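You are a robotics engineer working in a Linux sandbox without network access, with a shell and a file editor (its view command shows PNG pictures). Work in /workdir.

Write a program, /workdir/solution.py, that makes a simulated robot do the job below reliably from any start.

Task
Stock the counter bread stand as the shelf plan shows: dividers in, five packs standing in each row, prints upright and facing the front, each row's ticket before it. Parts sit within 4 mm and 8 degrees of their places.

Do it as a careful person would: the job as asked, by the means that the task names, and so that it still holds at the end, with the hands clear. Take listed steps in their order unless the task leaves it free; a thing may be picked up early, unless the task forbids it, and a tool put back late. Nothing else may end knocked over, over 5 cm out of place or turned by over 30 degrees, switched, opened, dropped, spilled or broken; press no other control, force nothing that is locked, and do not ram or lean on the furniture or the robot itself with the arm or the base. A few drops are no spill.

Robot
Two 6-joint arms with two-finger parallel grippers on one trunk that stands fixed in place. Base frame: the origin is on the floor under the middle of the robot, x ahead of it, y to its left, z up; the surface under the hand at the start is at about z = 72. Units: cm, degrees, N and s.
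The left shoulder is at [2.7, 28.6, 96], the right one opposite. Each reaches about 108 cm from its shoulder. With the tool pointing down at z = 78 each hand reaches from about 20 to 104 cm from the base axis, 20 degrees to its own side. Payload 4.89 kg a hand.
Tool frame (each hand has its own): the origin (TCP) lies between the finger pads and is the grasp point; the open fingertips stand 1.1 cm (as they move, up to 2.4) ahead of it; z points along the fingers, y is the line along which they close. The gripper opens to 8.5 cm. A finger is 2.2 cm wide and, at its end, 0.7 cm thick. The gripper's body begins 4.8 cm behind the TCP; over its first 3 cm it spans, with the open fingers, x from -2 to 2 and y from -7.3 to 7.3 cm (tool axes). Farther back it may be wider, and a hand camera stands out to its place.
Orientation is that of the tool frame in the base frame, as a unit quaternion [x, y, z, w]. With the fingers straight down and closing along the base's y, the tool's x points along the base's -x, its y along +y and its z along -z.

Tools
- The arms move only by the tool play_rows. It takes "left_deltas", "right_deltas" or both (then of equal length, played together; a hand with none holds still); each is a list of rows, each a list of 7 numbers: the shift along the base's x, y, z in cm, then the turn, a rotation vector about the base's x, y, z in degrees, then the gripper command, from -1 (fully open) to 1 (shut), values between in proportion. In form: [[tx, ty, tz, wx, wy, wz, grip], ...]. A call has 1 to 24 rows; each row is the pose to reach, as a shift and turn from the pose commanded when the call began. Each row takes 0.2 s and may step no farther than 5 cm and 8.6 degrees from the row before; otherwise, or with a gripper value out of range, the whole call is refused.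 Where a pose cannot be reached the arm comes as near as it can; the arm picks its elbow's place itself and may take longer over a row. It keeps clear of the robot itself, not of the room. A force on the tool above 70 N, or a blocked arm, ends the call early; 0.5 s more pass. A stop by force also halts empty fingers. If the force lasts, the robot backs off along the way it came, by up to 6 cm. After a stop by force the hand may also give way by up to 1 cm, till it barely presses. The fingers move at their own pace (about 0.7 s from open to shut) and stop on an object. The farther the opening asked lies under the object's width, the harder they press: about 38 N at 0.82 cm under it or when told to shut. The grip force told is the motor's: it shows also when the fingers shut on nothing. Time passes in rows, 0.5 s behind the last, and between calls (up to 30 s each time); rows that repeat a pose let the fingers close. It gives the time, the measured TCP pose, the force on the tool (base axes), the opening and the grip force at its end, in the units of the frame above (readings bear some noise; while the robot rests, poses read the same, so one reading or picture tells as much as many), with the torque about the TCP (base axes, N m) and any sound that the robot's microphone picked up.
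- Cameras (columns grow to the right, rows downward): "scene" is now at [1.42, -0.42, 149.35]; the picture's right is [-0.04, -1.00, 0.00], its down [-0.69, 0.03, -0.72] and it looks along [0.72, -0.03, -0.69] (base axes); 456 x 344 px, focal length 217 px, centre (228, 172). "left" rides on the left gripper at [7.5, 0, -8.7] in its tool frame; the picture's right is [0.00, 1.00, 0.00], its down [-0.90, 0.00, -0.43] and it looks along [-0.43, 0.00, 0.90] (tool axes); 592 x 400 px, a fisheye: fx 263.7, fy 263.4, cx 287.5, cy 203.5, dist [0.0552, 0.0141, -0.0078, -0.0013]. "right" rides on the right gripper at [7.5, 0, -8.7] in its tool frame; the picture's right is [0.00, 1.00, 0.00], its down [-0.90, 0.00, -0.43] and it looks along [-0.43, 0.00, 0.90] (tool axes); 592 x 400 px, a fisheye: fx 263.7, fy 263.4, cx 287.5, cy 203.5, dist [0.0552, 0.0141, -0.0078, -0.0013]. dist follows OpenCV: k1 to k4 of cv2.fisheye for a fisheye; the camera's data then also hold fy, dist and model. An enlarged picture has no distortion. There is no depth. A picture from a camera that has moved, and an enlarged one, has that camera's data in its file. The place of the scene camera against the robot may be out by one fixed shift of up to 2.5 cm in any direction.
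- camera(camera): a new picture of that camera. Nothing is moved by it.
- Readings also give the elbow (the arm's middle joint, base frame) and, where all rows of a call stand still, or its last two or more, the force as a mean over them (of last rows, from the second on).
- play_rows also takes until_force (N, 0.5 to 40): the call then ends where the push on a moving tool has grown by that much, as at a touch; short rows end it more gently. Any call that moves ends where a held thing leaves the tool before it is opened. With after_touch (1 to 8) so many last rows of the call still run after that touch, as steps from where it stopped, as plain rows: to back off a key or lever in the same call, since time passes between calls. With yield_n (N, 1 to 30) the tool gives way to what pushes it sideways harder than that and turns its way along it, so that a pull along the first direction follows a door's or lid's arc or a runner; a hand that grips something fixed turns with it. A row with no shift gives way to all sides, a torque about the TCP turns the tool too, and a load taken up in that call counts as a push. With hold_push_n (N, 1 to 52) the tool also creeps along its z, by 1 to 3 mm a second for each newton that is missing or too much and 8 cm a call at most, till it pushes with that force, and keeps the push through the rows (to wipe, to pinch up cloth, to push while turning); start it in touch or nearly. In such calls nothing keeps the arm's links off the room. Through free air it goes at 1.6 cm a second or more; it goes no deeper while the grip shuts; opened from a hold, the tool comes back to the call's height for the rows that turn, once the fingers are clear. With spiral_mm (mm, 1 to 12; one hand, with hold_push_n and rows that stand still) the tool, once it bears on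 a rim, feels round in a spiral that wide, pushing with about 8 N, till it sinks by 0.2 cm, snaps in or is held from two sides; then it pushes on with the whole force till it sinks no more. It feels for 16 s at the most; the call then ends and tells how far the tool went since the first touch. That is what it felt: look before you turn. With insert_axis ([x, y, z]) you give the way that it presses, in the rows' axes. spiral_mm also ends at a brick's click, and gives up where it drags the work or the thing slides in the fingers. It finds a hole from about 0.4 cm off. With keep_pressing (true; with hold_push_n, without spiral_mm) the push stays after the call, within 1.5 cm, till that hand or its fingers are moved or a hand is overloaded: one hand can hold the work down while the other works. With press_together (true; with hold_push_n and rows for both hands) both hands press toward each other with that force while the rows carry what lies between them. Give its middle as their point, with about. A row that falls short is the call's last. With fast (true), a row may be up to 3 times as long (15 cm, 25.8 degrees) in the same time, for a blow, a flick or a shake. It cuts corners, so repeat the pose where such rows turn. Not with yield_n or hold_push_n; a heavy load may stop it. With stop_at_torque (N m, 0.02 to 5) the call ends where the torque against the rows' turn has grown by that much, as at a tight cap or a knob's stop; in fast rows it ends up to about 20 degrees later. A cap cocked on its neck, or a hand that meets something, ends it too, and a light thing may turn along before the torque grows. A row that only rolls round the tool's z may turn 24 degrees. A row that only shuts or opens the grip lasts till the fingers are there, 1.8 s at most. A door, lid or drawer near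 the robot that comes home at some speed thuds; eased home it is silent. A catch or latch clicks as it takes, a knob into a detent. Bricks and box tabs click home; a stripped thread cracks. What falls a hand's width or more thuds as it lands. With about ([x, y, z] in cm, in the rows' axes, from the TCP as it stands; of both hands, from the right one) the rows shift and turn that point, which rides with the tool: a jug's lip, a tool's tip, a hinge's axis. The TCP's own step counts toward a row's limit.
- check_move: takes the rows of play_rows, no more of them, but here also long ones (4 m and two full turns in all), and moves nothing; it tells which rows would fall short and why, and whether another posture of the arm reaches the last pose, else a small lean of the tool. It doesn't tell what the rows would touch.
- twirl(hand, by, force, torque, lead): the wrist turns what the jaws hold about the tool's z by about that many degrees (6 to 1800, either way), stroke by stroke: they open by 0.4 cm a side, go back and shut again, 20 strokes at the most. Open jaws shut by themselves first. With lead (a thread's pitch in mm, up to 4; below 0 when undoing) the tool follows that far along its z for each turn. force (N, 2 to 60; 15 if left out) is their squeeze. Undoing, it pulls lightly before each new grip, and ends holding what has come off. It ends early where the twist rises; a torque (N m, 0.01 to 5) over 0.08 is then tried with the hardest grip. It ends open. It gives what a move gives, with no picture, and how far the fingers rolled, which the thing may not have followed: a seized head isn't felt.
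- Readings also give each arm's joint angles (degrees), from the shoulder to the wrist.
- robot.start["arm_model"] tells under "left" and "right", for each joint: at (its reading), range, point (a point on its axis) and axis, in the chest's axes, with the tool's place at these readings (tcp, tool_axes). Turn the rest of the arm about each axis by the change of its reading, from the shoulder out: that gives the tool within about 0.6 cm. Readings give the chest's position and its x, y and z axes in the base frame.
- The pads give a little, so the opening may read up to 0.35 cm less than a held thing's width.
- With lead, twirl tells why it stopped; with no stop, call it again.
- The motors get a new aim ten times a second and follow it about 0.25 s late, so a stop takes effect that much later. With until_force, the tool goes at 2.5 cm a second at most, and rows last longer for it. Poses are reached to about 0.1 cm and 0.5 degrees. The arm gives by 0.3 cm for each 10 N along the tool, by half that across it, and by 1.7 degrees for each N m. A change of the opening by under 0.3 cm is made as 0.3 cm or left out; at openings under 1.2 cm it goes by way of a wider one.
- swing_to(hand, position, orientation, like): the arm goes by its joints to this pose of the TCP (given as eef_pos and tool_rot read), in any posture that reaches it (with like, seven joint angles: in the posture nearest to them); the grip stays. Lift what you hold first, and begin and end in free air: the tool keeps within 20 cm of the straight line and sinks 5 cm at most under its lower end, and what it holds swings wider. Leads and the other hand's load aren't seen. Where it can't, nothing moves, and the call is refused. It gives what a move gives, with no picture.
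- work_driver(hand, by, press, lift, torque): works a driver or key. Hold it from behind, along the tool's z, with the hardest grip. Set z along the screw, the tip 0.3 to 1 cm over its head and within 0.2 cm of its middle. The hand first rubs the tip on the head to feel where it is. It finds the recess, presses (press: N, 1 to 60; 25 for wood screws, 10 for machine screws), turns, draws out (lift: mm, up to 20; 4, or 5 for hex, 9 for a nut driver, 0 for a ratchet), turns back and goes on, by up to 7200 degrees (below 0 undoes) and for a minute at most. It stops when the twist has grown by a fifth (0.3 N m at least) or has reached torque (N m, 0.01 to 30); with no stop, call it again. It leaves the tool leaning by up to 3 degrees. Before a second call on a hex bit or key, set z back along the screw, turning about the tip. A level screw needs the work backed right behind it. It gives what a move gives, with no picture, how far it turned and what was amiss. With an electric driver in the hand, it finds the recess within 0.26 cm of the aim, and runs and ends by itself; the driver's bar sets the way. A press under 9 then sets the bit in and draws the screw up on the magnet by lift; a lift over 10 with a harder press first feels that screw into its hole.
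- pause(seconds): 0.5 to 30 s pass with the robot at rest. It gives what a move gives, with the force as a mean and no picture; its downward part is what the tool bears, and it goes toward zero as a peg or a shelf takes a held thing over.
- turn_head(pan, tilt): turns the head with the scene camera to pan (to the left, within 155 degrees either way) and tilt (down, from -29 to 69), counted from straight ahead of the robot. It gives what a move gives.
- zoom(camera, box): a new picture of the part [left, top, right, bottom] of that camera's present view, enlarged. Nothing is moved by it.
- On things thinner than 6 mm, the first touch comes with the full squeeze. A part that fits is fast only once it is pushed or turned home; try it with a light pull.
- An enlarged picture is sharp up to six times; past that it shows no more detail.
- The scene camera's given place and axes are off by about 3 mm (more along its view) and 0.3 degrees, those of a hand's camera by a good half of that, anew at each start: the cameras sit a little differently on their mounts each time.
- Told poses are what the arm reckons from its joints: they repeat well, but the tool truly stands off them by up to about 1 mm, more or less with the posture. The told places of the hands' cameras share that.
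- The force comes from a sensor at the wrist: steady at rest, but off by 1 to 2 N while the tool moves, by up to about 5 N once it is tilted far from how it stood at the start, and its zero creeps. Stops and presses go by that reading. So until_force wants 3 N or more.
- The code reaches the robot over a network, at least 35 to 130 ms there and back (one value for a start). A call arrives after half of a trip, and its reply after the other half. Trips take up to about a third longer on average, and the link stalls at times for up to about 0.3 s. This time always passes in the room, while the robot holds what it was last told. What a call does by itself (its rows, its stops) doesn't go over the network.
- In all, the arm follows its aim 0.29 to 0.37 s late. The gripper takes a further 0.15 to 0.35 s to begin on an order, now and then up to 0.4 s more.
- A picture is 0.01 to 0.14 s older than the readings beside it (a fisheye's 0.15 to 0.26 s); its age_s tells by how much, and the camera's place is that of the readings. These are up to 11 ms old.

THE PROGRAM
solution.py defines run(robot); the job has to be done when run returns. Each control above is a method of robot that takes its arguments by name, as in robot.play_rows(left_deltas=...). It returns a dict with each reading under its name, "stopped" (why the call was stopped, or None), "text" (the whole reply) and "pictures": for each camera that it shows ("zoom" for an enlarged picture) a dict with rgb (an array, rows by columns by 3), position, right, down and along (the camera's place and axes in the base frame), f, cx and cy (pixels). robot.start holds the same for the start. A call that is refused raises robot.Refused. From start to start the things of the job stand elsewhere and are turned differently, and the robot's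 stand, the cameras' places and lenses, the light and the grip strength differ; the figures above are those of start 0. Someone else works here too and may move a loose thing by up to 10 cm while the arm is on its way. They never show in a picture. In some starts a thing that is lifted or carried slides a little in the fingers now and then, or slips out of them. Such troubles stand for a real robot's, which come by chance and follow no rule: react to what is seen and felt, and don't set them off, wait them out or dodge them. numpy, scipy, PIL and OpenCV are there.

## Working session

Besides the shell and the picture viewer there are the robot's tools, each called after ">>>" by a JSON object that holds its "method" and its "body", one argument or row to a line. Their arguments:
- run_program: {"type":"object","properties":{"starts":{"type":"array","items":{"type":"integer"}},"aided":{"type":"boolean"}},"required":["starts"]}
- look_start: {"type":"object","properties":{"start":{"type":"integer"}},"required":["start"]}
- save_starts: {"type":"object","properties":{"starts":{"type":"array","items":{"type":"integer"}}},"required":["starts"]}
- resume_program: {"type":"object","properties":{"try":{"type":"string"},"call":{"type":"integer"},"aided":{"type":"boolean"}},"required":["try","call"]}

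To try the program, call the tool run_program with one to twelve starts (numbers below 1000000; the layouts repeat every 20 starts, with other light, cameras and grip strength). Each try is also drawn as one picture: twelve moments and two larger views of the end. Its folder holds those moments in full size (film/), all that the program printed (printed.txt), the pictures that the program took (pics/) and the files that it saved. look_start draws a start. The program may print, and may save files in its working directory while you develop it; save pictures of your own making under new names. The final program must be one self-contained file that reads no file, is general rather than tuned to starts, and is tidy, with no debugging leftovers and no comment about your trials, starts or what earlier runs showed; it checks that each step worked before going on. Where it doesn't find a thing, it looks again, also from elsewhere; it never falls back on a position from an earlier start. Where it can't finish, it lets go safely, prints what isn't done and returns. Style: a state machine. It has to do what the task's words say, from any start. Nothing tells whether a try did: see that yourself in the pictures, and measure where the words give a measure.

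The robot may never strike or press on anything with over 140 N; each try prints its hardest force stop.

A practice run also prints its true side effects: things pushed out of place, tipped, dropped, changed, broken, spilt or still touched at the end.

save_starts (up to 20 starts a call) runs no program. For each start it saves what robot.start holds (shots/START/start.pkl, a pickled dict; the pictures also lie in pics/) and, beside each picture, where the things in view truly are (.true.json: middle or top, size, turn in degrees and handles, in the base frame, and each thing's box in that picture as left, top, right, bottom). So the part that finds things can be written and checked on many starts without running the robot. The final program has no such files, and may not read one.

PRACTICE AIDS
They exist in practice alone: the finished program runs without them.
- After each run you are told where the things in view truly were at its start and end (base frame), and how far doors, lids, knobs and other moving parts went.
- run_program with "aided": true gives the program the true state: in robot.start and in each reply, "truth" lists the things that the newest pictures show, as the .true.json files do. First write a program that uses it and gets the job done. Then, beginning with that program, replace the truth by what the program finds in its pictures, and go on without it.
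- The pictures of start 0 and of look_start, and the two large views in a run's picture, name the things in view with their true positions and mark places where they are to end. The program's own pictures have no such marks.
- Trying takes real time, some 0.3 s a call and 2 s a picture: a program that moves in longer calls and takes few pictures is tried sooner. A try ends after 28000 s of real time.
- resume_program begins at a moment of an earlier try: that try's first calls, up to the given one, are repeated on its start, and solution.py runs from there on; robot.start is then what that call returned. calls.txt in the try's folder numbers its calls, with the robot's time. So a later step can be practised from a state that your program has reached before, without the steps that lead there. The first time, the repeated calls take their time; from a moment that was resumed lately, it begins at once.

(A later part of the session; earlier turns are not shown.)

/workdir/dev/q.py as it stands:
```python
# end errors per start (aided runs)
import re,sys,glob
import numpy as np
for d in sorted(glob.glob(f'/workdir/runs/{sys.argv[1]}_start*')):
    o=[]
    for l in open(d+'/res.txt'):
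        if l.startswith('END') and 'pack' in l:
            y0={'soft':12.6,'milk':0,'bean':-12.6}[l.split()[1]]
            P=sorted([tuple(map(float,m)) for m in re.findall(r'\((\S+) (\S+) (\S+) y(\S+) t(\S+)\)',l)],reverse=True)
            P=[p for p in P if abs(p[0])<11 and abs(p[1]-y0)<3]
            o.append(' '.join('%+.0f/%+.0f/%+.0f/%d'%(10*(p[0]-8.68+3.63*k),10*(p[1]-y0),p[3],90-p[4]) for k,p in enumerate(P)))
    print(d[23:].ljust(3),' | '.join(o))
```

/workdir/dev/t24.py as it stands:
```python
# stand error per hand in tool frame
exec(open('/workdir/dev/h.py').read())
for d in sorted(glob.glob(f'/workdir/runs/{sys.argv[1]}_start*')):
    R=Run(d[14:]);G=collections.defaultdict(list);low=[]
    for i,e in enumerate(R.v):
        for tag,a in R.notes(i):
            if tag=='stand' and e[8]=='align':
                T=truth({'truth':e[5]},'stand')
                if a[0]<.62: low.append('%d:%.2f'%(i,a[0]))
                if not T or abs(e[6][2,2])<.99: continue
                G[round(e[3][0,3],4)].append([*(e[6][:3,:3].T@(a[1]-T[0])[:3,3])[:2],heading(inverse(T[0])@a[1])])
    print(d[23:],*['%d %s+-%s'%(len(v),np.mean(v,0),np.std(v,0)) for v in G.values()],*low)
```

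>>> {"method": "run_program", "body": {
  "starts": [23,24,30,31,36,38,39,33,21,20],
  "aided": true
}}

```text
start 23: the program ran to its end; ended at 1635 s after 667 calls; force stops 0; side effects: none; picture: runs/025_start23/film.png
truly, at the start (base frame, cm): counter bread stand middle [82.2, 1.1, 76.0], turned 170.0 degrees; row divider middle [79.6, -39.8, 75.3], turned -81.0 degrees; row divider middle [80.2, -43.4, 75.3], turned -81.0 degrees; fresh soft roll pack middle [67.1, -25.4, 75.7], turned -87.0 degrees; fresh soft roll pack middle [72.3, -25.1, 75.7], turned -87.0 degrees; fresh soft roll pack middle [77.5, -24.7, 75.7], turned -87.0 degrees; fresh soft roll pack middle [82.6, -24.4, 75.7], turned -87.0 degrees; fresh soft roll pack middle [87.7, -24.1, 75.7], turned -87.0 degrees; soft roll ticket middle [98.0, -35.4, 75.0], turned -123.0 degrees; fresh milk roll pack middle [73.0, 43.1, 75.7], turned -91.0 degrees; fresh milk roll pack middle [78.2, 43.0, 75.7], turned -92.0 degrees; fresh milk roll pack middle [83.4, 42.9, 75.7], turned -91.0 degrees; fresh milk roll pack middle [88.6, 42.8, 75.7], turned -91.0 degrees; fresh milk roll pack middle [93.7, 42.7, 75.7], turned -92.0 degrees; milk roll ticket middle [106.3, -22.6, 75.0], turned -123.0 degrees; fresh bean roll pack middle [72.7, 30.6, 75.7], turned -91.0 degrees
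truly, at the end (base frame, cm): counter bread stand middle [82.2, 1.1, 76.0], turned 170.0 degrees; row divider middle [88.1, -1.8, 76.9], turned -10.0 degrees; row divider middle [75.6, 0.4, 76.9], turned 170.0 degrees; fresh soft roll pack middle [93.3, -9.7, 77.7], turned 170.0 degrees; fresh soft roll pack middle [94.0, -6.1, 77.7], turned 170.0 degrees; fresh soft roll pack middle [94.6, -2.6, 77.7], turned 170.0 degrees; fresh soft roll pack middle [95.1, 1.0, 77.7], turned 170.0 degrees; fresh soft roll pack middle [95.6, 4.5, 77.7], turned 170.0 degrees; soft roll ticket middle [96.7, 11.1, 75.0], turned 170.0 degrees; fresh milk roll pack middle [80.4, -7.5, 77.7], turned 169.0 degrees; fresh milk roll pack middle [83.5, 7.6, 77.2], turned -8.0 degrees; fresh milk roll pack middle [81.5, -2.1, 76.2], turned 164.0 degrees; fresh milk roll pack middle [87.7, 42.8, 75.7], turned -92.0 degrees; fresh milk roll pack middle [93.4, 42.6, 75.7], turned -93.0 degrees; milk roll ticket middle [84.3, 13.2, 75.0], turned 171.0 degrees; fresh bean roll pack middle [68.5, -5.4, 77.7], turned 170.0 degrees
Trouble: the step 'carry' does not succeed.
Not done: blue pack, blue pack.

start 24: the program ran to its end; ended at 1277 s after 564 calls; force stops 0; side effects: none; picture: runs/025_start24/film.png
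truly, at the start (base frame, cm): counter bread stand middle [78.3, -0.4, 76.0], turned -171.0 degrees; row divider middle [71.1, -39.1, 75.3], turned -118.0 degrees; row divider middle [69.5, -42.3, 75.3], turned -118.0 degrees; fresh soft roll pack middle [60.6, -24.9, 75.7], turned -90.0 degrees; fresh soft roll pack middle [65.8, -24.8, 75.7], turned -90.0 degrees; fresh soft roll pack middle [71.0, -24.7, 75.7], turned -90.0 degrees; fresh soft roll pack middle [76.2, -24.6, 75.7], turned -90.0 degrees; fresh soft roll pack middle [81.3, -24.5, 75.7], turned -90.0 degrees; soft roll ticket middle [95.4, -38.7, 75.0], turned -86.0 degrees; fresh milk roll pack middle [71.6, 41.9, 75.7], turned -82.0 degrees; fresh milk roll pack middle [76.7, 42.7, 75.7], turned -82.0 degrees; fresh milk roll pack middle [81.9, 43.4, 75.7], turned -82.0 degrees; fresh milk roll pack middle [87.0, 44.2, 75.7], turned -82.0 degrees; fresh milk roll pack middle [92.1, 44.9, 75.7], turned -83.0 degrees; milk roll ticket middle [94.3, -23.5, 75.0], turned -86.0 degrees; fresh bean roll pack middle [73.4, 29.6, 75.7], turned -82.0 degrees
truly, at the end (base frame, cm): counter bread stand middle [78.3, -0.4, 76.0], turned -171.0 degrees; row divider middle [72.4, -3.3, 76.9], turned -171.0 degrees; row divider middle [84.8, -1.3, 76.9], turned -171.0 degrees; fresh soft roll pack middle [92.3, -7.0, 77.7], turned -172.0 degrees; fresh soft roll pack middle [91.7, -3.2, 77.4], turned -172.0 degrees; fresh soft roll pack middle [90.8, 1.4, 77.7], turned -168.0 degrees; fresh soft roll pack middle [75.6, -24.6, 75.7], turned -90.0 degrees; fresh soft roll pack middle [81.3, -24.5, 75.7], turned -90.0 degrees; soft roll ticket middle [88.8, 13.7, 75.0], turned -171.0 degrees; fresh milk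 roll pack middle [79.8, -9.0, 77.7], turned -170.0 degrees; fresh milk roll pack middle [79.1, -5.4, 77.7], turned -170.0 degrees; fresh milk roll pack middle [78.6, -1.9, 77.7], turned -171.0 degrees; fresh milk roll pack middle [71.9, 18.2, 73.7], turned 167.0 degrees; fresh milk roll pack middle [78.2, 1.6, 77.7], turned -171.0 degrees; milk roll ticket middle [76.4, 11.7, 75.0], turned -171.0 degrees; fresh bean roll pack middle [67.3, -11.0, 77.7], turned -171.0 degrees
Trouble: the step 'carry' does not succeed.
Trouble: a blue pack is not to be found.
Not done: green pack, green pack, green pack, blue pack.

start 30: the program ran to its end; ended at 1084 s after 524 calls; force stops 0; side effects: none; picture: runs/025_start30/film.png
truly, at the start (base frame, cm): counter bread stand middle [70.7, -14.0, 76.0], turned -96.0 degrees; row divider middle [66.7, -53.9, 75.3], turned -89.0 degrees; row divider middle [66.7, -57.5, 75.3], turned -89.0 degrees; fresh soft roll pack middle [53.5, -43.8, 75.7], turned -90.0 degrees; fresh soft roll pack middle [58.7, -43.8, 75.7], turned -90.0 degrees; fresh soft roll pack middle [63.9, -43.8, 75.7], turned -90.0 degrees; fresh soft roll pack middle [69.1, -43.8, 75.7], turned -90.0 degrees; fresh soft roll pack middle [74.2, -43.8, 75.7], turned -91.0 degrees; soft roll ticket middle [81.4, -58.9, 75.0], turned -93.0 degrees; fresh milk roll pack middle [60.1, 27.3, 75.7], turned -72.0 degrees; fresh milk roll pack middle [65.1, 28.9, 75.7], turned -72.0 degrees; fresh milk roll pack middle [70.0, 30.5, 75.7], turned -72.0 degrees; fresh milk roll pack middle [74.9, 32.1, 75.7], turned -72.0 degrees; fresh milk roll pack middle [79.8, 33.7, 75.7], turned -73.0 degrees; milk roll ticket middle [82.1, -43.7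, 75.0], turned -93.0 degrees; fresh bean roll pack middle [64.0, 15.4, 75.7], turned -72.0 degrees
truly, at the end (base frame, cm): counter bread stand middle [70.7, -14.0, 76.0], turned -96.0 degrees; row divider middle [71.9, -20.5, 76.9], turned -96.0 degrees; row divider middle [73.2, -8.0, 76.9], turned -96.0 degrees; fresh soft roll pack middle [80.7, -2.5, 77.7], turned -96.0 degrees; fresh soft roll pack middle [77.1, -2.1, 77.7], turned -96.0 degrees; fresh soft roll pack middle [73.5, -1.6, 77.7], turned -95.0 degrees; fresh soft roll pack middle [69.9, -1.3, 77.7], turned -95.0 degrees; fresh soft roll pack middle [66.4, -0.9, 77.7], turned -96.0 degrees; soft roll ticket middle [59.8, -0.2, 75.0], turned -96.0 degrees; fresh milk roll pack middle [79.3, -14.8, 77.7], turned -95.0 degrees; fresh milk roll pack middle [63.2, 28.2, 75.8], turned -72.0 degrees; fresh milk roll pack middle [75.7, -14.5, 77.7], turned -95.0 degrees; fresh milk roll pack middle [72.1, -14.2, 77.7], turned -95.0 degrees; fresh milk roll pack middle [68.5, -13.7, 77.7], turned -94.0 degrees; milk roll ticket middle [58.5, -12.6, 75.0], turned -97.0 degrees; fresh bean roll pack middle [77.9, -27.5, 77.7], turned -96.0 degrees
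Trouble: a blue pack is not to be found.
Not done: blue pack.

start 31: the program ran to its end; ended at 984 s after 459 calls; force stops 0; side effects: none; picture: runs/025_start31/film.png
truly, at the start (base frame, cm): counter bread stand middle [70.8, -4.8, 76.0], turned -91.0 degrees; row divider middle [63.6, -45.7, 75.3], turned -85.0 degrees; row divider middle [63.9, -49.3, 75.3], turned -85.0 degrees; fresh soft roll pack middle [58.1, -34.0, 75.7], turned -90.0 degrees; fresh soft roll pack middle [63.3, -34.0, 75.7], turned -90.0 degrees; fresh soft roll pack middle [68.5, -34.0, 75.7], turned -90.0 degrees; fresh soft roll pack middle [73.7, -34.0, 75.7], turned -90.0 degrees; fresh soft roll pack middle [78.8, -33.9, 75.7], turned -91.0 degrees; soft roll ticket middle [89.3, -40.8, 75.0], turned -93.0 degrees; fresh milk roll pack middle [59.9, 38.4, 75.7], turned -73.0 degrees; fresh milk roll pack middle [64.9, 39.9, 75.7], turned -74.0 degrees; fresh milk roll pack middle [69.8, 41.4, 75.7], turned -73.0 degrees; fresh milk roll pack middle [74.8, 42.9, 75.7], turned -73.0 degrees; fresh milk roll pack middle [79.7, 44.4, 75.7], turned -74.0 degrees; milk roll ticket middle [90.1, -25.6, 75.0], turned -93.0 degrees; fresh bean roll pack middle [63.5, 26.4, 75.7], turned -73.0 degrees
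truly, at the end (base frame, cm): counter bread stand middle [70.8, -4.8, 76.0], turned -91.0 degrees; row divider middle [72.8, 1.5, 76.9], turned -91.0 degrees; row divider middle [72.5, -11.1, 76.9], turned -91.0 degrees; fresh soft roll pack middle [79.8, 7.6, 77.7], turned -91.0 degrees; fresh soft roll pack middle [76.2, 7.6, 77.7], turned -91.0 degrees; fresh soft roll pack middle [72.6, 7.8, 77.7], turned -91.0 degrees; fresh soft roll pack middle [69.0, 7.9, 77.7], turned -91.0 degrees; fresh soft roll pack middle [65.4, 7.9, 77.7], turned -91.0 degrees; soft roll ticket middle [58.9, 8.2, 75.0], turned -91.0 degrees; fresh milk roll pack middle [79.6, -5.0, 77.7], turned -92.0 degrees; fresh milk roll pack middle [76.0, -4.9, 77.7], turned -92.0 degrees; fresh milk roll pack middle [72.4, -4.8, 77.7], turned -91.0 degrees; fresh milk roll pack middle [68.8, -4.7, 77.7], turned -90.0 degrees; fresh milk roll pack middle [65.2, -4.5, 77.7], turned -90.0 degrees; milk roll ticket middle [58.5, -4.5, 75.0], turned -91.0 degrees; fresh bean roll pack middle [79.2, -17.4, 77.7], turned -91.0 degrees
The stand is stocked.

start 36: the program ran to its end; ended at 1047 s after 452 calls; force stops 0; side effects: none; picture: runs/025_start36/film.png
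truly, at the start (base frame, cm): counter bread stand middle [76.9, -0.8, 76.0], turned -92.0 degrees; row divider middle [71.8, -39.3, 75.3], turned -84.0 degrees; row divider middle [72.1, -42.9, 75.3], turned -84.0 degrees; fresh soft roll pack middle [63.1, -28.7, 75.7], turned -90.0 degrees; fresh soft roll pack middle [68.3, -28.7, 75.7], turned -90.0 degrees; fresh soft roll pack middle [73.5, -28.7, 75.7], turned -90.0 degrees; fresh soft roll pack middle [78.7, -28.7, 75.7], turned -90.0 degrees; fresh soft roll pack middle [83.8, -28.7, 75.7], turned -91.0 degrees; soft roll ticket middle [91.8, -42.9, 75.0], turned -101.0 degrees; fresh milk roll pack middle [64.7, 42.6, 75.7], turned -78.0 degrees; fresh milk roll pack middle [69.8, 43.7, 75.7], turned -78.0 degrees; fresh milk roll pack middle [74.8, 44.8, 75.7], turned -78.0 degrees; fresh milk roll pack middle [79.9, 46.0, 75.7], turned -78.0 degrees; fresh milk roll pack middle [84.9, 47.1, 75.7], turned -79.0 degrees; milk roll ticket middle [94.8, -28.0, 75.0], turned -101.0 degrees; fresh bean roll pack middle [67.3, 30.4, 75.7], turned -78.0 degrees
truly, at the end (base frame, cm): counter bread stand middle [76.9, -0.8, 76.0], turned -92.0 degrees; row divider middle [79.0, 5.4, 76.9], turned -92.0 degrees; row divider middle [78.5, -7.1, 76.9], turned -92.0 degrees; fresh soft roll pack middle [86.0, 11.5, 77.7], turned -92.0 degrees; fresh soft roll pack middle [82.5, 11.7, 77.7], turned -91.0 degrees; fresh soft roll pack middle [78.9, 11.8, 77.7], turned -91.0 degrees; fresh soft roll pack middle [75.3, 11.9, 77.7], turned -91.0 degrees; fresh soft roll pack middle [71.6, 12.0, 77.7], turned -90.0 degrees; soft roll ticket middle [65.1, 12.3, 75.0], turned -92.0 degrees; fresh milk roll pack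 middle [85.6, -1.0, 77.7], turned -92.0 degrees; fresh milk roll pack middle [82.0, -0.9, 77.7], turned -90.0 degrees; fresh milk roll pack middle [78.4, -0.8, 77.7], turned -91.0 degrees; fresh milk roll pack middle [74.7, -0.6, 77.7], turned -90.0 degrees; fresh milk roll pack middle [71.1, -0.5, 77.7], turned -90.0 degrees; milk roll ticket middle [64.6, -0.3, 75.0], turned -92.0 degrees; fresh bean roll pack middle [85.2, -13.5, 77.7], turned -92.0 degrees
The stand is stocked.

start 38: the program ran to its end; ended at 1012 s after 447 calls; force stops 0; side effects: none; picture: runs/025_start38/film.png
truly, at the start (base frame, cm): counter bread stand middle [76.9, -10.0, 76.0], turned -86.0 degrees; row divider middle [71.0, -53.1, 75.3], turned -69.0 degrees; row divider middle [72.3, -56.5, 75.3], turned -69.0 degrees; fresh soft roll pack middle [61.9, -40.4, 75.7], turned -85.0 degrees; fresh soft roll pack middle [67.1, -39.9, 75.7], turned -85.0 degrees; fresh soft roll pack middle [72.3, -39.4, 75.7], turned -85.0 degrees; fresh soft roll pack middle [77.5, -38.9, 75.7], turned -85.0 degrees; fresh soft roll pack middle [82.5, -38.4, 75.7], turned -86.0 degrees; soft roll ticket middle [94.8, -54.5, 75.0], turned -71.0 degrees; fresh milk roll pack middle [68.9, 33.2, 75.7], turned -71.0 degrees; fresh milk roll pack middle [73.8, 35.0, 75.7], turned -71.0 degrees; fresh milk roll pack middle [78.7, 36.7, 75.7], turned -71.0 degrees; fresh milk roll pack middle [83.6, 38.4, 75.7], turned -71.0 degrees; fresh milk roll pack middle [88.4, 40.1, 75.7], turned -71.0 degrees; milk roll ticket middle [89.9, -40.1, 75.0], turned -71.0 degrees; fresh bean roll pack middle [73.0, 21.4, 75.7], turned -71.0 degrees
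truly, at the end (base frame, cm): counter bread stand middle [76.9, -10.0, 76.0], turned -86.0 degrees; row divider middle [78.3, -3.5, 76.9], turned -86.0 degrees; row divider middle [79.3, -16.1, 76.9], turned -86.0 degrees; fresh soft roll pack middle [84.6, 3.4, 77.7], turned -86.0 degrees; fresh soft roll pack middle [81.0, 3.1, 77.7], turned -84.0 degrees; fresh soft roll pack middle [77.4, 2.8, 77.7], turned -85.0 degrees; fresh soft roll pack middle [73.9, 2.5, 77.7], turned -84.0 degrees; fresh soft roll pack middle [70.3, 2.2, 77.7], turned -84.0 degrees; soft roll ticket middle [63.7, 1.7, 75.0], turned -86.0 degrees; fresh milk roll pack middle [85.6, -9.3, 77.7], turned -86.0 degrees; fresh milk roll pack middle [82.0, -9.5, 77.7], turned -85.0 degrees; fresh milk roll pack middle [78.4, -9.8, 77.7], turned -84.0 degrees; fresh milk roll pack middle [74.8, -10.1, 77.7], turned -84.0 degrees; fresh milk roll pack middle [71.2, -10.3, 77.7], turned -84.0 degrees; milk roll ticket middle [64.7, -10.9, 75.0], turned -86.0 degrees; fresh bean roll pack middle [86.6, -21.7, 77.7], turned -85.0 degrees
The stand is stocked.

start 39: the program ran to its end; ended at 1127 s after 523 calls; force stops 0; side effects: none; picture: runs/025_start39/film.png
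truly, at the start (base frame, cm): counter bread stand middle [73.7, -8.9, 76.0], turned -87.0 degrees; row divider middle [75.4, -52.1, 75.3], turned -117.0 degrees; row divider middle [73.7, -55.3, 75.3], turned -117.0 degrees; fresh soft roll pack middle [64.9, -38.3, 75.7], turned -86.0 degrees; fresh soft roll pack middle [70.0, -38.0, 75.7], turned -86.0 degrees; fresh soft roll pack middle [75.2, -37.6, 75.7], turned -86.0 degrees; fresh soft roll pack middle [80.4, -37.2, 75.7], turned -86.0 degrees; fresh soft roll pack middle [85.5, -36.8, 75.7], turned -87.0 degrees; soft roll ticket middle [95.5, -50.6, 75.0], turned -103.0 degrees; fresh milk roll pack middle [67.8, 33.7, 75.7], turned -88.0 degrees; fresh milk roll pack middle [73.0, 34.0, 75.7], turned -88.0 degrees; fresh milk roll pack middle [78.2, 34.2, 75.7], turned -88.0 degrees; fresh milk roll pack middle [83.4, 34.5, 75.7], turned -88.0 degrees; fresh milk roll pack middle [88.5, 34.7, 75.7], turned -88.0 degrees; milk roll ticket middle [99.0, -35.8, 75.0], turned -103.0 degrees; fresh bean roll pack middle [68.4, 21.2, 75.7], turned -88.0 degrees
truly, at the end (base frame, cm): counter bread stand middle [73.7, -8.9, 76.0], turned -87.0 degrees; row divider middle [75.3, -2.5, 76.9], turned -87.0 degrees; row divider middle [75.8, -15.1, 76.9], turned -88.0 degrees; fresh soft roll pack middle [81.8, 4.1, 77.7], turned -87.0 degrees; fresh soft roll pack middle [78.2, 3.9, 77.7], turned -87.0 degrees; fresh soft roll pack middle [74.6, 3.8, 77.7], turned -87.0 degrees; fresh soft roll pack middle [71.0, 3.7, 77.7], turned -87.0 degrees; fresh soft roll pack middle [67.4, 3.4, 77.7], turned -86.0 degrees; soft roll ticket middle [60.9, 3.1, 75.0], turned -88.0 degrees; fresh milk roll pack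 middle [65.1, 33.3, 76.3], turned -92.0 degrees; fresh milk roll pack middle [82.3, -8.6, 77.7], turned -87.0 degrees; fresh milk roll pack middle [78.7, -8.6, 77.7], turned -86.0 degrees; fresh milk roll pack middle [75.1, -8.9, 77.7], turned -85.0 degrees; fresh milk roll pack middle [71.5, -8.9, 77.7], turned -86.0 degrees; milk roll ticket middle [61.4, -9.5, 75.0], turned -88.0 degrees; fresh bean roll pack middle [82.9, -21.0, 77.7], turned -88.0 degrees
Trouble: a blue pack is not to be found.
Not done: blue pack.

start 33: the program ran to its end; ended at 1022 s after 471 calls; force stops 0; side effects: none; picture: runs/025_start33/film.png
truly, at the start (base frame, cm): counter bread stand middle [73.4, 1.9, 76.0], turned -87.0 degrees; row divider middle [64.6, -39.7, 75.3], turned -93.0 degrees; row divider middle [64.4, -43.3, 75.3], turned -93.0 degrees; fresh soft roll pack middle [54.2, -29.6, 75.7], turned -86.0 degrees; fresh soft roll pack middle [59.4, -29.2, 75.7], turned -86.0 degrees; fresh soft roll pack middle [64.6, -28.8, 75.7], turned -86.0 degrees; fresh soft roll pack middle [69.8, -28.4, 75.7], turned -86.0 degrees; fresh soft roll pack middle [74.9, -27.9, 75.7], turned -86.0 degrees; soft roll ticket middle [83.7, -45.1, 75.0], turned -98.0 degrees; fresh milk roll pack middle [61.1, 46.8, 75.7], turned -94.0 degrees; fresh milk roll pack middle [66.3, 46.5, 75.7], turned -94.0 degrees; fresh milk roll pack middle [71.5, 46.2, 75.7], turned -94.0 degrees; fresh milk roll pack middle [76.7, 45.9, 75.7], turned -94.0 degrees; fresh milk roll pack middle [81.8, 45.6, 75.7], turned -94.0 degrees; milk roll ticket middle [85.8, -30.1, 75.0], turned -98.0 degrees; fresh bean roll pack middle [60.4, 34.3, 75.7], turned -94.0 degrees
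truly, at the end (base frame, cm): counter bread stand middle [73.4, 1.9, 76.0], turned -87.0 degrees; row divider middle [74.9, 8.3, 76.9], turned -87.0 degrees; row divider middle [75.6, -4.3, 76.9], turned -87.0 degrees; fresh soft roll pack middle [81.3, 15.0, 77.7], turned -86.0 degrees; fresh soft roll pack middle [77.7, 14.7, 77.7], turned -86.0 degrees; fresh soft roll pack middle [74.1, 14.6, 77.7], turned -86.0 degrees; fresh soft roll pack middle [70.5, 14.4, 77.7], turned -86.0 degrees; fresh soft roll pack middle [66.9, 14.2, 77.7], turned -86.0 degrees; soft roll ticket middle [60.3, 13.7, 75.0], turned -87.0 degrees; fresh milk roll pack middle [82.0, 2.5, 77.7], turned -86.0 degrees; fresh milk roll pack middle [78.4, 2.3, 77.7], turned -85.0 degrees; fresh milk roll pack middle [74.8, 2.0, 77.7], turned -85.0 degrees; fresh milk roll pack middle [74.8, 45.3, 76.1], turned -95.0 degrees; fresh milk roll pack middle [71.2, 1.9, 77.7], turned -85.0 degrees; milk roll ticket middle [61.1, 1.1, 75.0], turned -87.0 degrees; fresh bean roll pack middle [82.8, -10.2, 77.7], turned -86.0 degrees
Trouble: a blue pack is not to be found.
Not done: blue pack.

start 21: the program ran to its end; ended at 1103 s after 505 calls; force stops 0; side effects: none; picture: runs/025_start21/film.png
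truly, at the start (base frame, cm): counter bread stand middle [83.8, -2.9, 76.0], turned -90.0 degrees; row divider middle [74.5, -49.7, 75.3], turned -102.0 degrees; row divider middle [73.7, -53.3, 75.3], turned -102.0 degrees; fresh soft roll pack middle [62.1, -34.8, 75.7], turned -94.0 degrees; fresh soft roll pack middle [67.3, -35.1, 75.7], turned -94.0 degrees; fresh soft roll pack middle [72.4, -35.4, 75.7], turned -94.0 degrees; fresh soft roll pack middle [77.6, -35.7, 75.7], turned -94.0 degrees; fresh soft roll pack middle [82.7, -36.0, 75.7], turned -94.0 degrees; soft roll ticket middle [96.5, -42.3, 75.0], turned -108.0 degrees; fresh milk roll pack middle [65.0, 38.3, 75.7], turned -76.0 degrees; fresh milk roll pack middle [70.0, 39.5, 75.7], turned -76.0 degrees; fresh milk roll pack middle [75.0, 40.8, 75.7], turned -76.0 degrees; fresh milk roll pack middle [80.1, 42.1, 75.7], turned -76.0 degrees; fresh milk roll pack middle [85.1, 43.3, 75.7], turned -77.0 degrees; milk roll ticket middle [101.2, -27.9, 75.0], turned -108.0 degrees; fresh bean roll pack middle [68.0, 26.1, 75.7], turned -76.0 degrees
truly, at the end (base frame, cm): counter bread stand middle [83.8, -2.9, 76.0], turned -90.0 degrees; row divider middle [85.6, 3.5, 76.9], turned -90.0 degrees; row divider middle [85.7, -9.2, 76.9], turned -90.0 degrees; fresh soft roll pack middle [92.5, 9.7, 77.7], turned -90.0 degrees; fresh soft roll pack middle [88.8, 9.9, 77.7], turned -89.0 degrees; fresh soft roll pack middle [85.3, 9.9, 77.7], turned -89.0 degrees; fresh soft roll pack middle [81.6, 9.8, 77.7], turned -89.0 degrees; fresh soft roll pack middle [78.0, 9.7, 77.7], turned -88.0 degrees; soft roll ticket middle [71.5, 9.7, 75.0], turned -89.0 degrees; fresh milk roll pack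 middle [92.5, -2.8, 77.7], turned -90.0 degrees; fresh milk roll pack middle [67.7, 38.8, 75.8], turned -76.0 degrees; fresh milk roll pack middle [88.8, -2.8, 77.7], turned -88.0 degrees; fresh milk roll pack middle [85.3, -2.8, 77.7], turned -89.0 degrees; fresh milk roll pack middle [81.7, -2.9, 77.7], turned -87.0 degrees; milk roll ticket middle [71.5, -2.9, 75.0], turned -90.0 degrees; fresh bean roll pack middle [92.5, -15.4, 77.7], turned -90.0 degrees
Trouble: a blue pack is not to be found.
Not done: blue pack.

start 20: the program ran to its end; ended at 999 s after 449 calls; force stops 0; side effects: none; picture: runs/025_start20/film.png
truly, at the start (base frame, cm): counter bread stand middle [76.9, -5.5, 76.0], turned -95.0 degrees; row divider middle [80.9, -47.7, 75.3], turned -74.0 degrees; row divider middle [81.8, -51.2, 75.3], turned -74.0 degrees; fresh soft roll pack middle [68.1, -35.3, 75.7], turned -86.0 degrees; fresh soft roll pack middle [73.3, -34.9, 75.7], turned -86.0 degrees; fresh soft roll pack middle [78.5, -34.5, 75.7], turned -86.0 degrees; fresh soft roll pack middle [83.7, -34.0, 75.7], turned -86.0 degrees; fresh soft roll pack middle [88.8, -33.6, 75.7], turned -86.0 degrees; soft roll ticket middle [98.6, -41.4, 75.0], turned -122.0 degrees; fresh milk roll pack middle [69.3, 40.7, 75.7], turned -88.0 degrees; fresh milk roll pack middle [74.5, 41.0, 75.7], turned -88.0 degrees; fresh milk roll pack middle [79.7, 41.2, 75.7], turned -88.0 degrees; fresh milk roll pack middle [84.9, 41.5, 75.7], turned -88.0 degrees; fresh milk roll pack middle [90.0, 41.7, 75.7], turned -88.0 degrees; milk roll ticket middle [106.7, -28.5, 75.0], turned -122.0 degrees; fresh bean roll pack middle [69.9, 28.2, 75.7], turned -88.0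 degrees
truly, at the end (base frame, cm): counter bread stand middle [76.9, -5.5, 76.0], turned -95.0 degrees; row divider middle [79.3, 0.7, 76.9], turned -95.0 degrees; row divider middle [78.3, -11.9, 76.9], turned -95.0 degrees; fresh soft roll pack middle [86.7, 6.5, 77.7], turned -95.0 degrees; fresh soft roll pack middle [83.1, 6.7, 77.7], turned -95.0 degrees; fresh soft roll pack middle [79.5, 7.1, 77.7], turned -94.0 degrees; fresh soft roll pack middle [75.9, 7.3, 77.7], turned -94.0 degrees; fresh soft roll pack middle [72.3, 7.7, 77.7], turned -94.0 degrees; soft roll ticket middle [65.8, 8.2, 75.0], turned -95.0 degrees; fresh milk roll pack middle [85.6, -6.1, 77.7], turned -94.0 degrees; fresh milk roll pack middle [82.0, -5.7, 77.7], turned -93.0 degrees; fresh milk roll pack middle [78.4, -5.7, 77.7], turned -93.0 degrees; fresh milk roll pack middle [74.8, -5.2, 77.7], turned -93.0 degrees; fresh milk roll pack middle [71.2, -4.9, 77.7], turned -93.0 degrees; milk roll ticket middle [64.7, -4.5, 75.0], turned -95.0 degrees; fresh bean roll pack middle [84.6, -18.6, 77.7], turned -95.0 degrees
The stand is stocked.
```

```bash
cd /workdir/dev && sed -i "s/float(l.split()\[1\])>.25/float(l.split()[1])>.7/" s.py && python s.py 025 | cut -c1-250; python q.py 025; python t24.py 025
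```

```text
025_start20 find 9 appr 21 grasp 21 lean 15 19 | slide@12:0.2/0.33
025_start21 find 13 appr 21 grasp 21 lean -34 18 | stop:carry@13 lost@13 give_up@16
025_start23 find 8 appr 26 grasp 26 lean 2 89 | back_out@1 back_out@1 sag@1:5.86 back_out@1 slide@2:0.1/0.39 back_out@14 slide@14:0.5/0.48 back_out@14 back_out@14 back_out@15 back_out@15 back_out@15 back_out@15 back_out@15
025_start24 find 13 appr 25 grasp 24 lean -86 35 | sag@0:1.08 back_out@3 back_out@4 slide@4:-0.1/0.37 stop:grasp@4 stop:grasp@4 stop:grasp@4 back_out@4 back_out@4 back_out@4 slide@4:-0.2/0.37 back_out@4 back_out@4 back_out@4
025_start30 find 11 appr 21 grasp 21 lean -31 18 | back_out@0 back_out@1 stop:carry@13 stop:carry@13 lost@13 give_up@16 stop:carry@16 THUD@16 lost@16
025_start31 find 7 appr 21 grasp 20 lean 14 18 | slide@10:0.1/0.37 slide@12:0.1/0.39 stop:lean@12 slide@14:0.0/0.34 slide@16:0.1/0.34 back_out@17 back_out@19 back_out@19
025_start33 find 10 appr 20 grasp 20 lean -45 18 | slide@11:0.5/0.52 stop:carry@15 lost@15 give_up@16
025_start36 find 7 appr 20 grasp 20 lean 15 20 |
025_start38 find 8 appr 21 grasp 21 lean 15 18 |
025_start39 find 11 appr 22 grasp 21 lean -28 20 | sag@0:0.98 stop:carry@5 lost@5 stop:carry@12 lost@12 give_up@16 back_out@18 back_out@18 back_out@18 back_out@18 back_out@18
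20  +0/+2/+0/16 +0/+1/+0/15 +1/+2/+0/16 +1/+1/+0/17 +1/+1/+0/18 | +0/+2/+0/15 +0/+2/+1/16 +1/-1/+1/18 +1/+1/+1/18 +1/+1/+1/19 | +1/+2/+0/17
21  +0/+0/+0/16 -0/+2/+1/16 +1/+2/+1/17 +0/+1/+1/18 +0/+0/+2/17 | +0/+1/+0/17 -0/+1/+2/14 +1/+1/+1/16 +1/+0/+3/15 | +0/+1/+0/15
23  +0/+2/+0/16 -0/+3/+0/17 +1/+3/+0/15 +1/+1/+0/15 +1/+0/+0/15 | +1/-3/+0/14 -18/-1/-5/89 -80/+2/-178/53 | +1/+2/+0/17
24  +0/+2/+0/15 -1/+2/+0/35 -12/+0/+3/-9 | +0/+1/+1/19 +0/+0/+1/17 +1/+1/+0/12 +2/+2/+0/16 | +0/+1/+0/15
30  +0/-1/+0/16 +0/-1/+0/16 +1/+0/+0/16 +1/-1/+0/17 +2/+0/+0/18 | -1/+1/+0/14 -0/+0/+0/15 -0/-1/+0/16 +0/+1/+1/18 | -1/-1/+0/14
31  +1/+0/+0/17 +2/-1/+0/15 +2/+0/+0/17 +2/+1/+0/17 +2/+0/+0/18 | +1/-0/-1/15 +2/-0/-1/14 +2/+0/+0/16 +2/+1/+1/17 +2/+2/+1/18 | -1/+1/+0/17
33  -1/+1/+0/15 -0/+0/+0/14 -0/+0/+0/15 +0/+0/+0/16 +0/+0/+0/18 | -1/+1/+0/18 -0/+1/+1/15 -0/+0/+1/16 +0/+1/+1/16 | +1/+0/+0/13
36  +0/+0/+0/15 +2/+1/+0/16 +2/+1/+0/16 +2/+0/+0/17 +1/+0/+1/18 | +0/+1/+0/17 +0/+1/+1/17 +1/+1/+0/17 +0/+1/+1/19 +0/+1/+1/20 | +0/+2/+0/17
38  -1/+2/+0/17 -0/+2/+2/17 -0/+1/+0/15 +1/+1/+2/17 +1/+0/+2/17 | +0/+1/+0/15 +0/+1/+0/16 +1/+1/+2/16 +1/+0/+2/17 +1/+1/+2/18 | +2/+3/+0/17
39  +1/+0/+0/17 +2/-1/+0/15 +2/+0/+0/15 +2/+1/+0/18 +2/+0/+0/18 | -1/-2/+0/20 -0/+0/+0/17 -0/-1/+1/17 +0/+1/+0/17 | -1/+0/-1/17
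20 6 [0.1  0.06 0.15]+-[0.08 0.08 0.05] 6 [ 0.09 -0.01  0.03]+-[0.02 0.03 0.04]
21 3 [ 0.07  0.01 -0.03]+-[0.01 0.07 0.07] 2 [-0.1  -0.02 -0.07]+-[0.02 0.01 0.01] 72:0.61
23 4 [0.04 0.15 0.29]+-[0.03 0.01 0.  ] 20 [0.03 0.02 0.22]+-[0.02 0.02 0.05]
24 5 [-0.04 -0.    0.06]+-[0.02 0.02 0.05] 5 [-0.03 -0.    0.05]+-[0.08 0.17 0.03]
30 15 [-0.03 -0.07 -0.31]+-[0.04 0.03 0.04] 4 [-0.09 -0.03 -0.13]+-[0.02 0.01 0.03]
31 14 [-0.02  0.   -0.46]+-[0.02 0.03 0.05] 8 [ 0.08  0.01 -0.44]+-[0.02 0.03 0.05]
33 8 [-0.01 -0.01  0.38]+-[0.02 0.03 0.06] 10 [-0.16 -0.02  0.29]+-[0.02 0.06 0.04]
36 7 [ 0. -0. -0.]+-[0.02 0.04 0.08] 7 [-0.03 -0.05 -0.02]+-[0.02 0.02 0.03]
38 10 [ 0.09 -0.    0.57]+-[0.05 0.04 0.06] 4 [0.05 0.09 0.38]+-[0.01 0.01 0.03]
39 9 [-0.19 -0.09 -0.43]+-[0.07 0.07 0.1 ] 4 [ 0.03  0.04 -0.3 ]+-[0.02 0.04 0.11]
```

```bash
cd /workdir/dev && mkdir -p bak && cp -r src bak/src025 && ls . src && cat b.sh r.sh && cat src/a_base.py src/b_shapes.py
```

```text
.:
all.png
b.sh
bak
c.py
dump.py
e1.py
e2.py
e3.py
e4.py
e5.py
e6.py
ed.py
g.py
h.py
kin.py
lib0.py
m.png
mk.sh
mont.py
p.py
q.py
r.sh
s.py
src
summ.py
t1.py
t10.py
t11.py
t12.py
t13.py
t14.py
t15.py
t16.py
t17.py
t18.py
t19.py
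t2.py
t20.py
t21.py
t22.py
t23.py
t24.py
t25.py
t26.py
t3.py
t4.py
t5.py
t6.py
t7.py
t8.py
t9.py
tri.py
v.py
x1.py
x2.py
x3.py
x4.py
x_base.py
x_drop.py
z_log.py

src:
a_base.py
b_shapes.py
c_vision.py
d_hand.py
e_parts.py
f_cameras.py
g_job.py
#!/bin/bash
cd /workdir/dev
if [ "$1" = final ]; then cat src/*.py | grep -v '^ *note(' > ../solution.py; else cat src/*.py z_log.py "$@" > ../solution.py; fi
python -m pyflakes ../solution.py 2>/dev/null; python -c "import ast;ast.parse(open('/workdir/solution.py').read())"; wc -l ../solution.py
#!/bin/bash
# compact res
awk '/^   view/{printf " v%s",$2;next} /^   /{sub(/^ +/," | ");printf "%s",$0;next} {printf "\n%s",$0}' /workdir/runs/$1/res.txt | sed 's/stopped in row/row/; s/(right hand): the force on the tool[a-z ]*//; s/(left hand): the force on the tool[a-z ]*//; s/  */ /g'
"""Stocks the counter bread stand: dividers, then packs, then tickets.

Lengths are in cm and angles in degrees; a pose is a 4 x 4 matrix in the base frame.
The axes of the stand and of every part: x to its back, y to its left, z to its top.
"""
import collections
import itertools

import cv2
import numpy as np
from scipy import ndimage
from scipy.spatial.transform import Rotation

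TABLE_Z = 72.0
UP = np.array([0.0, 0.0, 1.0])


# ---------------------------------------------------------------- poses

def shift(x=0.0, y=0.0, z=0.0):
    pose = np.eye(4)
    pose[:3, 3] = x, y, z
    return pose


def twist(vector):
    """The pose made of a shift (first three numbers) and a rotation vector (last three)."""
    pose = shift(*vector[:3])
    pose[:3, :3] = cv2.Rodrigues(np.radians(np.asarray(vector[3:], float)))[0]
    return pose


def untwist(pose):
    return np.concatenate([pose[:3, 3], Rotation.from_matrix(pose[:3, :3]).as_rotvec(degrees=True)])


def turn(x=0.0, y=0.0, z=0.0):
    return twist([0, 0, 0, x, y, z])


def frame(x_axis, z_axis, origin=(0, 0, 0)):
    """The pose with this z axis, and with its x axis as near to the given one as can be."""
    z_axis = unit(z_axis)
    y_axis = unit(np.cross(z_axis, x_axis))
    pose = shift(*origin)
    pose[:3, :3] = np.column_stack([np.cross(y_axis, z_axis), y_axis, z_axis])
    return pose


def unit(vector):
    vector = np.asarray(vector, float)
    return vector / np.maximum(np.linalg.norm(vector, axis=-1, keepdims=True), 1e-9)


def inverse(pose):
    return np.linalg.inv(pose)


def apply(pose, points):
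    return np.asarray(points, float) @ pose[:3, :3].T + pose[:3, 3]


def heading(pose):
    """The turn about the vertical, taken from the pose's y axis."""
    return np.degrees(np.arctan2(-pose[0, 1], pose[1, 1]))


def levelled(pose):
    return shift(*pose[:3, 3]) @ turn(z=heading(pose))


def apart(first, second):
    """Distance and angle between two poses."""
    between = untwist(inverse(first) @ second)
    return np.linalg.norm(between[:3]), np.linalg.norm(between[3:])


def near(first, second, distance, angle):
    return bool(np.all(np.array(apart(first, second)) < (distance, angle)))


# ---------------------------------------------------------------- what the things look like

def tint(paint, colour):
    """How much each pixel of a white-balanced picture looks like the paint: about 1 on it, under 0.5 off it."""
    if isinstance(paint, tuple):
        return np.max([tint(each, colour) for each in paint], axis=0)
    red, green, blue = cv2.split(colour)
    level = colour.max(2) + 0.25
    if paint == "green":
        amount = np.minimum(green - red, 2 * (green - blue)) / level / 0.40
    elif paint == "blue":
        amount = np.min([blue - red, 2 * (blue - green), 3 * (green - red)], axis=0) / level / 0.46 - 0.35
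    elif paint == "pink":
        amount = np.minimum(red - green, 3 * (blue - green)) / level / 0.46
    elif paint == "yellow":
        amount = np.minimum(red - blue, green - blue - 4 * (red - green)) / level / 0.5
    elif paint == "wood":
        amount = np.min([red - blue, 3 * (red - green), 3 * (green - blue)], axis=0) / level / 0.36
    elif paint == "crust":
        amount = np.min([red - blue, 2 * (red - green), 4 * (green - blue + 0.1)], axis=0) / level / 0.22
    elif paint == "slate":
        amount = 2 * np.log((blue + 0.05) / (red + 0.05)) - np.log(red + 0.3)
    elif paint == "dark":
        return -1.3 * np.log(red + 0.1)
    else:
        amount = cv2.morphologyEx(colour.min(2), cv2.MORPH_TOPHAT, np.ones((17, 17), np.uint8)) / 0.1
        amount = np.minimum(amount, 3 - 25 * np.ptp(colour, axis=2) / level)
    if paint in COLOURS:
        amount = cv2.morphologyEx(amount, cv2.MORPH_CLOSE, cv2.getStructuringElement(cv2.MORPH_ELLIPSE, (9, 9)))
    return np.clip(amount, -0.2, 1.1)


class Shape:
    """Flat faces in one paint, each with its corners counter-clockwise as seen from outside."""

    def __init__(self, paint, *face_lists):
        self.paint = paint
        self.faces = [np.array(face, float) for faces in face_lists for face in faces]
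        self.middles = np.array([face.mean(0) for face in self.faces])
        self.normals = unit([np.cross(face, np.roll(face, -1, 0)).sum(0) for face in self.faces])
        self.starts = np.concatenate(self.faces)
        self.ends = np.concatenate([np.roll(face, -1, 0) for face in self.faces])
        self.owners = np.repeat(np.arange(len(self.faces)), [len(face) for face in self.faces])
        edges = list(zip(map(tuple, self.starts.round(3)), map(tuple, self.ends.round(3))))
        owner_of = dict(zip(edges, self.owners))
        self.neighbours = np.array([owner_of.get((end, start), -1) for start, end in edges])

    def facing(self, eye):
        return np.sum(self.normals * (eye - self.middles), axis=1) > 0

    def contour(self, eye):
        """Starts and ends of the edges that have a visible face on one side only."""
        facing = np.append(self.facing(eye), False)
        chosen = facing[self.owners] & ~facing[self.neighbours]
        return self.starts[chosen], self.ends[chosen]


def prism(section, right, left):
    """The faces of a convex (x, z) section that is drawn out along y."""
    near, far = (np.array([(x, y, z) for x, z in section], float) for y in (right, left))
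    middle = (near.mean(0) + far.mean(0)) / 2
    faces = [near, far] + [np.array([near[i - 1], near[i], far[i], far[i - 1]]) for i in range(len(near))]
    return [face if np.cross(face[1] - face[0], face[2] - face[1]) @ (face[0] - middle) > 0 else face[::-1]
            for face in faces]


def strip(path, right, left):
    """The faces of an (x, z) path, going up and back, that is drawn out along y."""
    return [[(x0, left, z0), (x0, right, z0), (x1, right, z1), (x1, left, z1)]
            for (x0, z0), (x1, z1) in zip(path, path[1:])]


def cuboid(low, high):
    return prism([(low[0], low[2]), (high[0], low[2]), (high[0], high[2]), (low[0], high[2])], low[1], high[1])


def plate(right, left, bottom, top, x=0.0):
    """One upright face that looks to the front."""
    return strip([(x, bottom), (x, top)], right, left)


def hull(rings, angles):
    """Faces between oval rings (y, depth, height) that lie round the y axis; angle 0 is at the front."""
    out, up = (np.sign(wave) * np.abs(wave.round(6)) ** 0.77
               for wave in (np.cos(np.radians(angles)), np.sin(np.radians(angles))))
    loops = [np.column_stack([-0.06 - depth * out, y + 0.06 * out, height * up]) for y, depth, height in rings]
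    return [[left[i], right[i], right[i + 1], left[i + 1]]
            for right, left in zip(loops, loops[1:]) for i in range(len(angles) - 1)]


BAND = hull([(1.0, 1.6, 2.95), (2.35, 1.57, 3.24), (3.76, 1.31, 3.32)], np.linspace(-90, 90, 11))
BUN = hull([(y, 1.36 * size, 2.8 * size) for y, size in zip(
    (-4.0, -3.75, -3.15, -2.1, 0.1, 2.35, 3.4, 4.0, 4.25), (0.02, 0.6, 0.82, 0.96, 1, 0.96, 0.82, 0.6, 0.02))],
    np.linspace(0, 360, 17))
COLOURS = ("green", "blue", "pink")
ROW_Y = (12.6, 0.0, -12.6)
SLOT_Y = (6.3, -6.3)
STAND_BOXES = [
    ((-13.02, -19.05, 0), (13.0, 19.05, 0.78)),
    ((-9.35, -19.05, 0), (13.0, 19.05, 2.4)),
    ((-9.3, -19.05, 0), (-8.68, 19.05, 4.58)),
    ((-8.65, 18.75, 0), (13.0, 19.07, 6.75)),
    ((-8.65, -19.07, 0), (13.0, -18.75, 6.75)),
    ((11.16, -18.75, 0), (13.0, 18.75, 8.0)),
    ((12.75, -19.07, 0), (13.0, 19.07, 8.0)),
    *(((-12.72, y - 3.2, 0), (-11.6, y + 3.2, 1.83)) for y in ROW_Y),
]
SIDE_BOXES = [((-14, y - 0.5, 0), (14, y + 0.5, 8.2)) for y in (-19, 19)]
STAND = Shape("slate", *(cuboid(*box) for box in STAND_BOXES))
SLOTS = Shape("dark", *(strip(path, y - 0.24, y + 0.24) for y in SLOT_Y
                        for path in ([(9.69, 2.4), (11.16, 8.0), (12.75, 8.0)], [(-9.2, 4.5), (-8.68, 4.5)])))
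PLAN_LEAN = turn(y=29.5)
PLAN_BOX = ((-1.2, -22.2, -1), (15.0, 22.2, 31.5))
PLAN_COLUMNS = (15.4, 7.1, -1.2)
PLAN = [Shape("yellow", *(plate(y - 2.08, y + 2.08, 4.03, 5.93) for y in PLAN_COLUMNS)),
        Shape("slate", plate(-5.5, 19.7, 3.15, 25.05))]
PAD = [(-1.1, -2.65), (1.1, -2.65), (1.1, 0.9), (0.9, 1.1), (-0.9, 1.1), (-1.1, 0.9)]
OPEN_PADS = Shape("dark", prism(PAD, 4.26, 4.96), prism(PAD, -4.96, -4.26))
FINGER_BACKS = [(np.eye(4), low, high) for low, high in (
    ((-3, 4.85, -5), (3, 9, 0.85)), ((-3, -9, -5), (3, -4.85, 0.85)), ((-1.3, -9, -2.7), (0, 9, -2.3)))]
```

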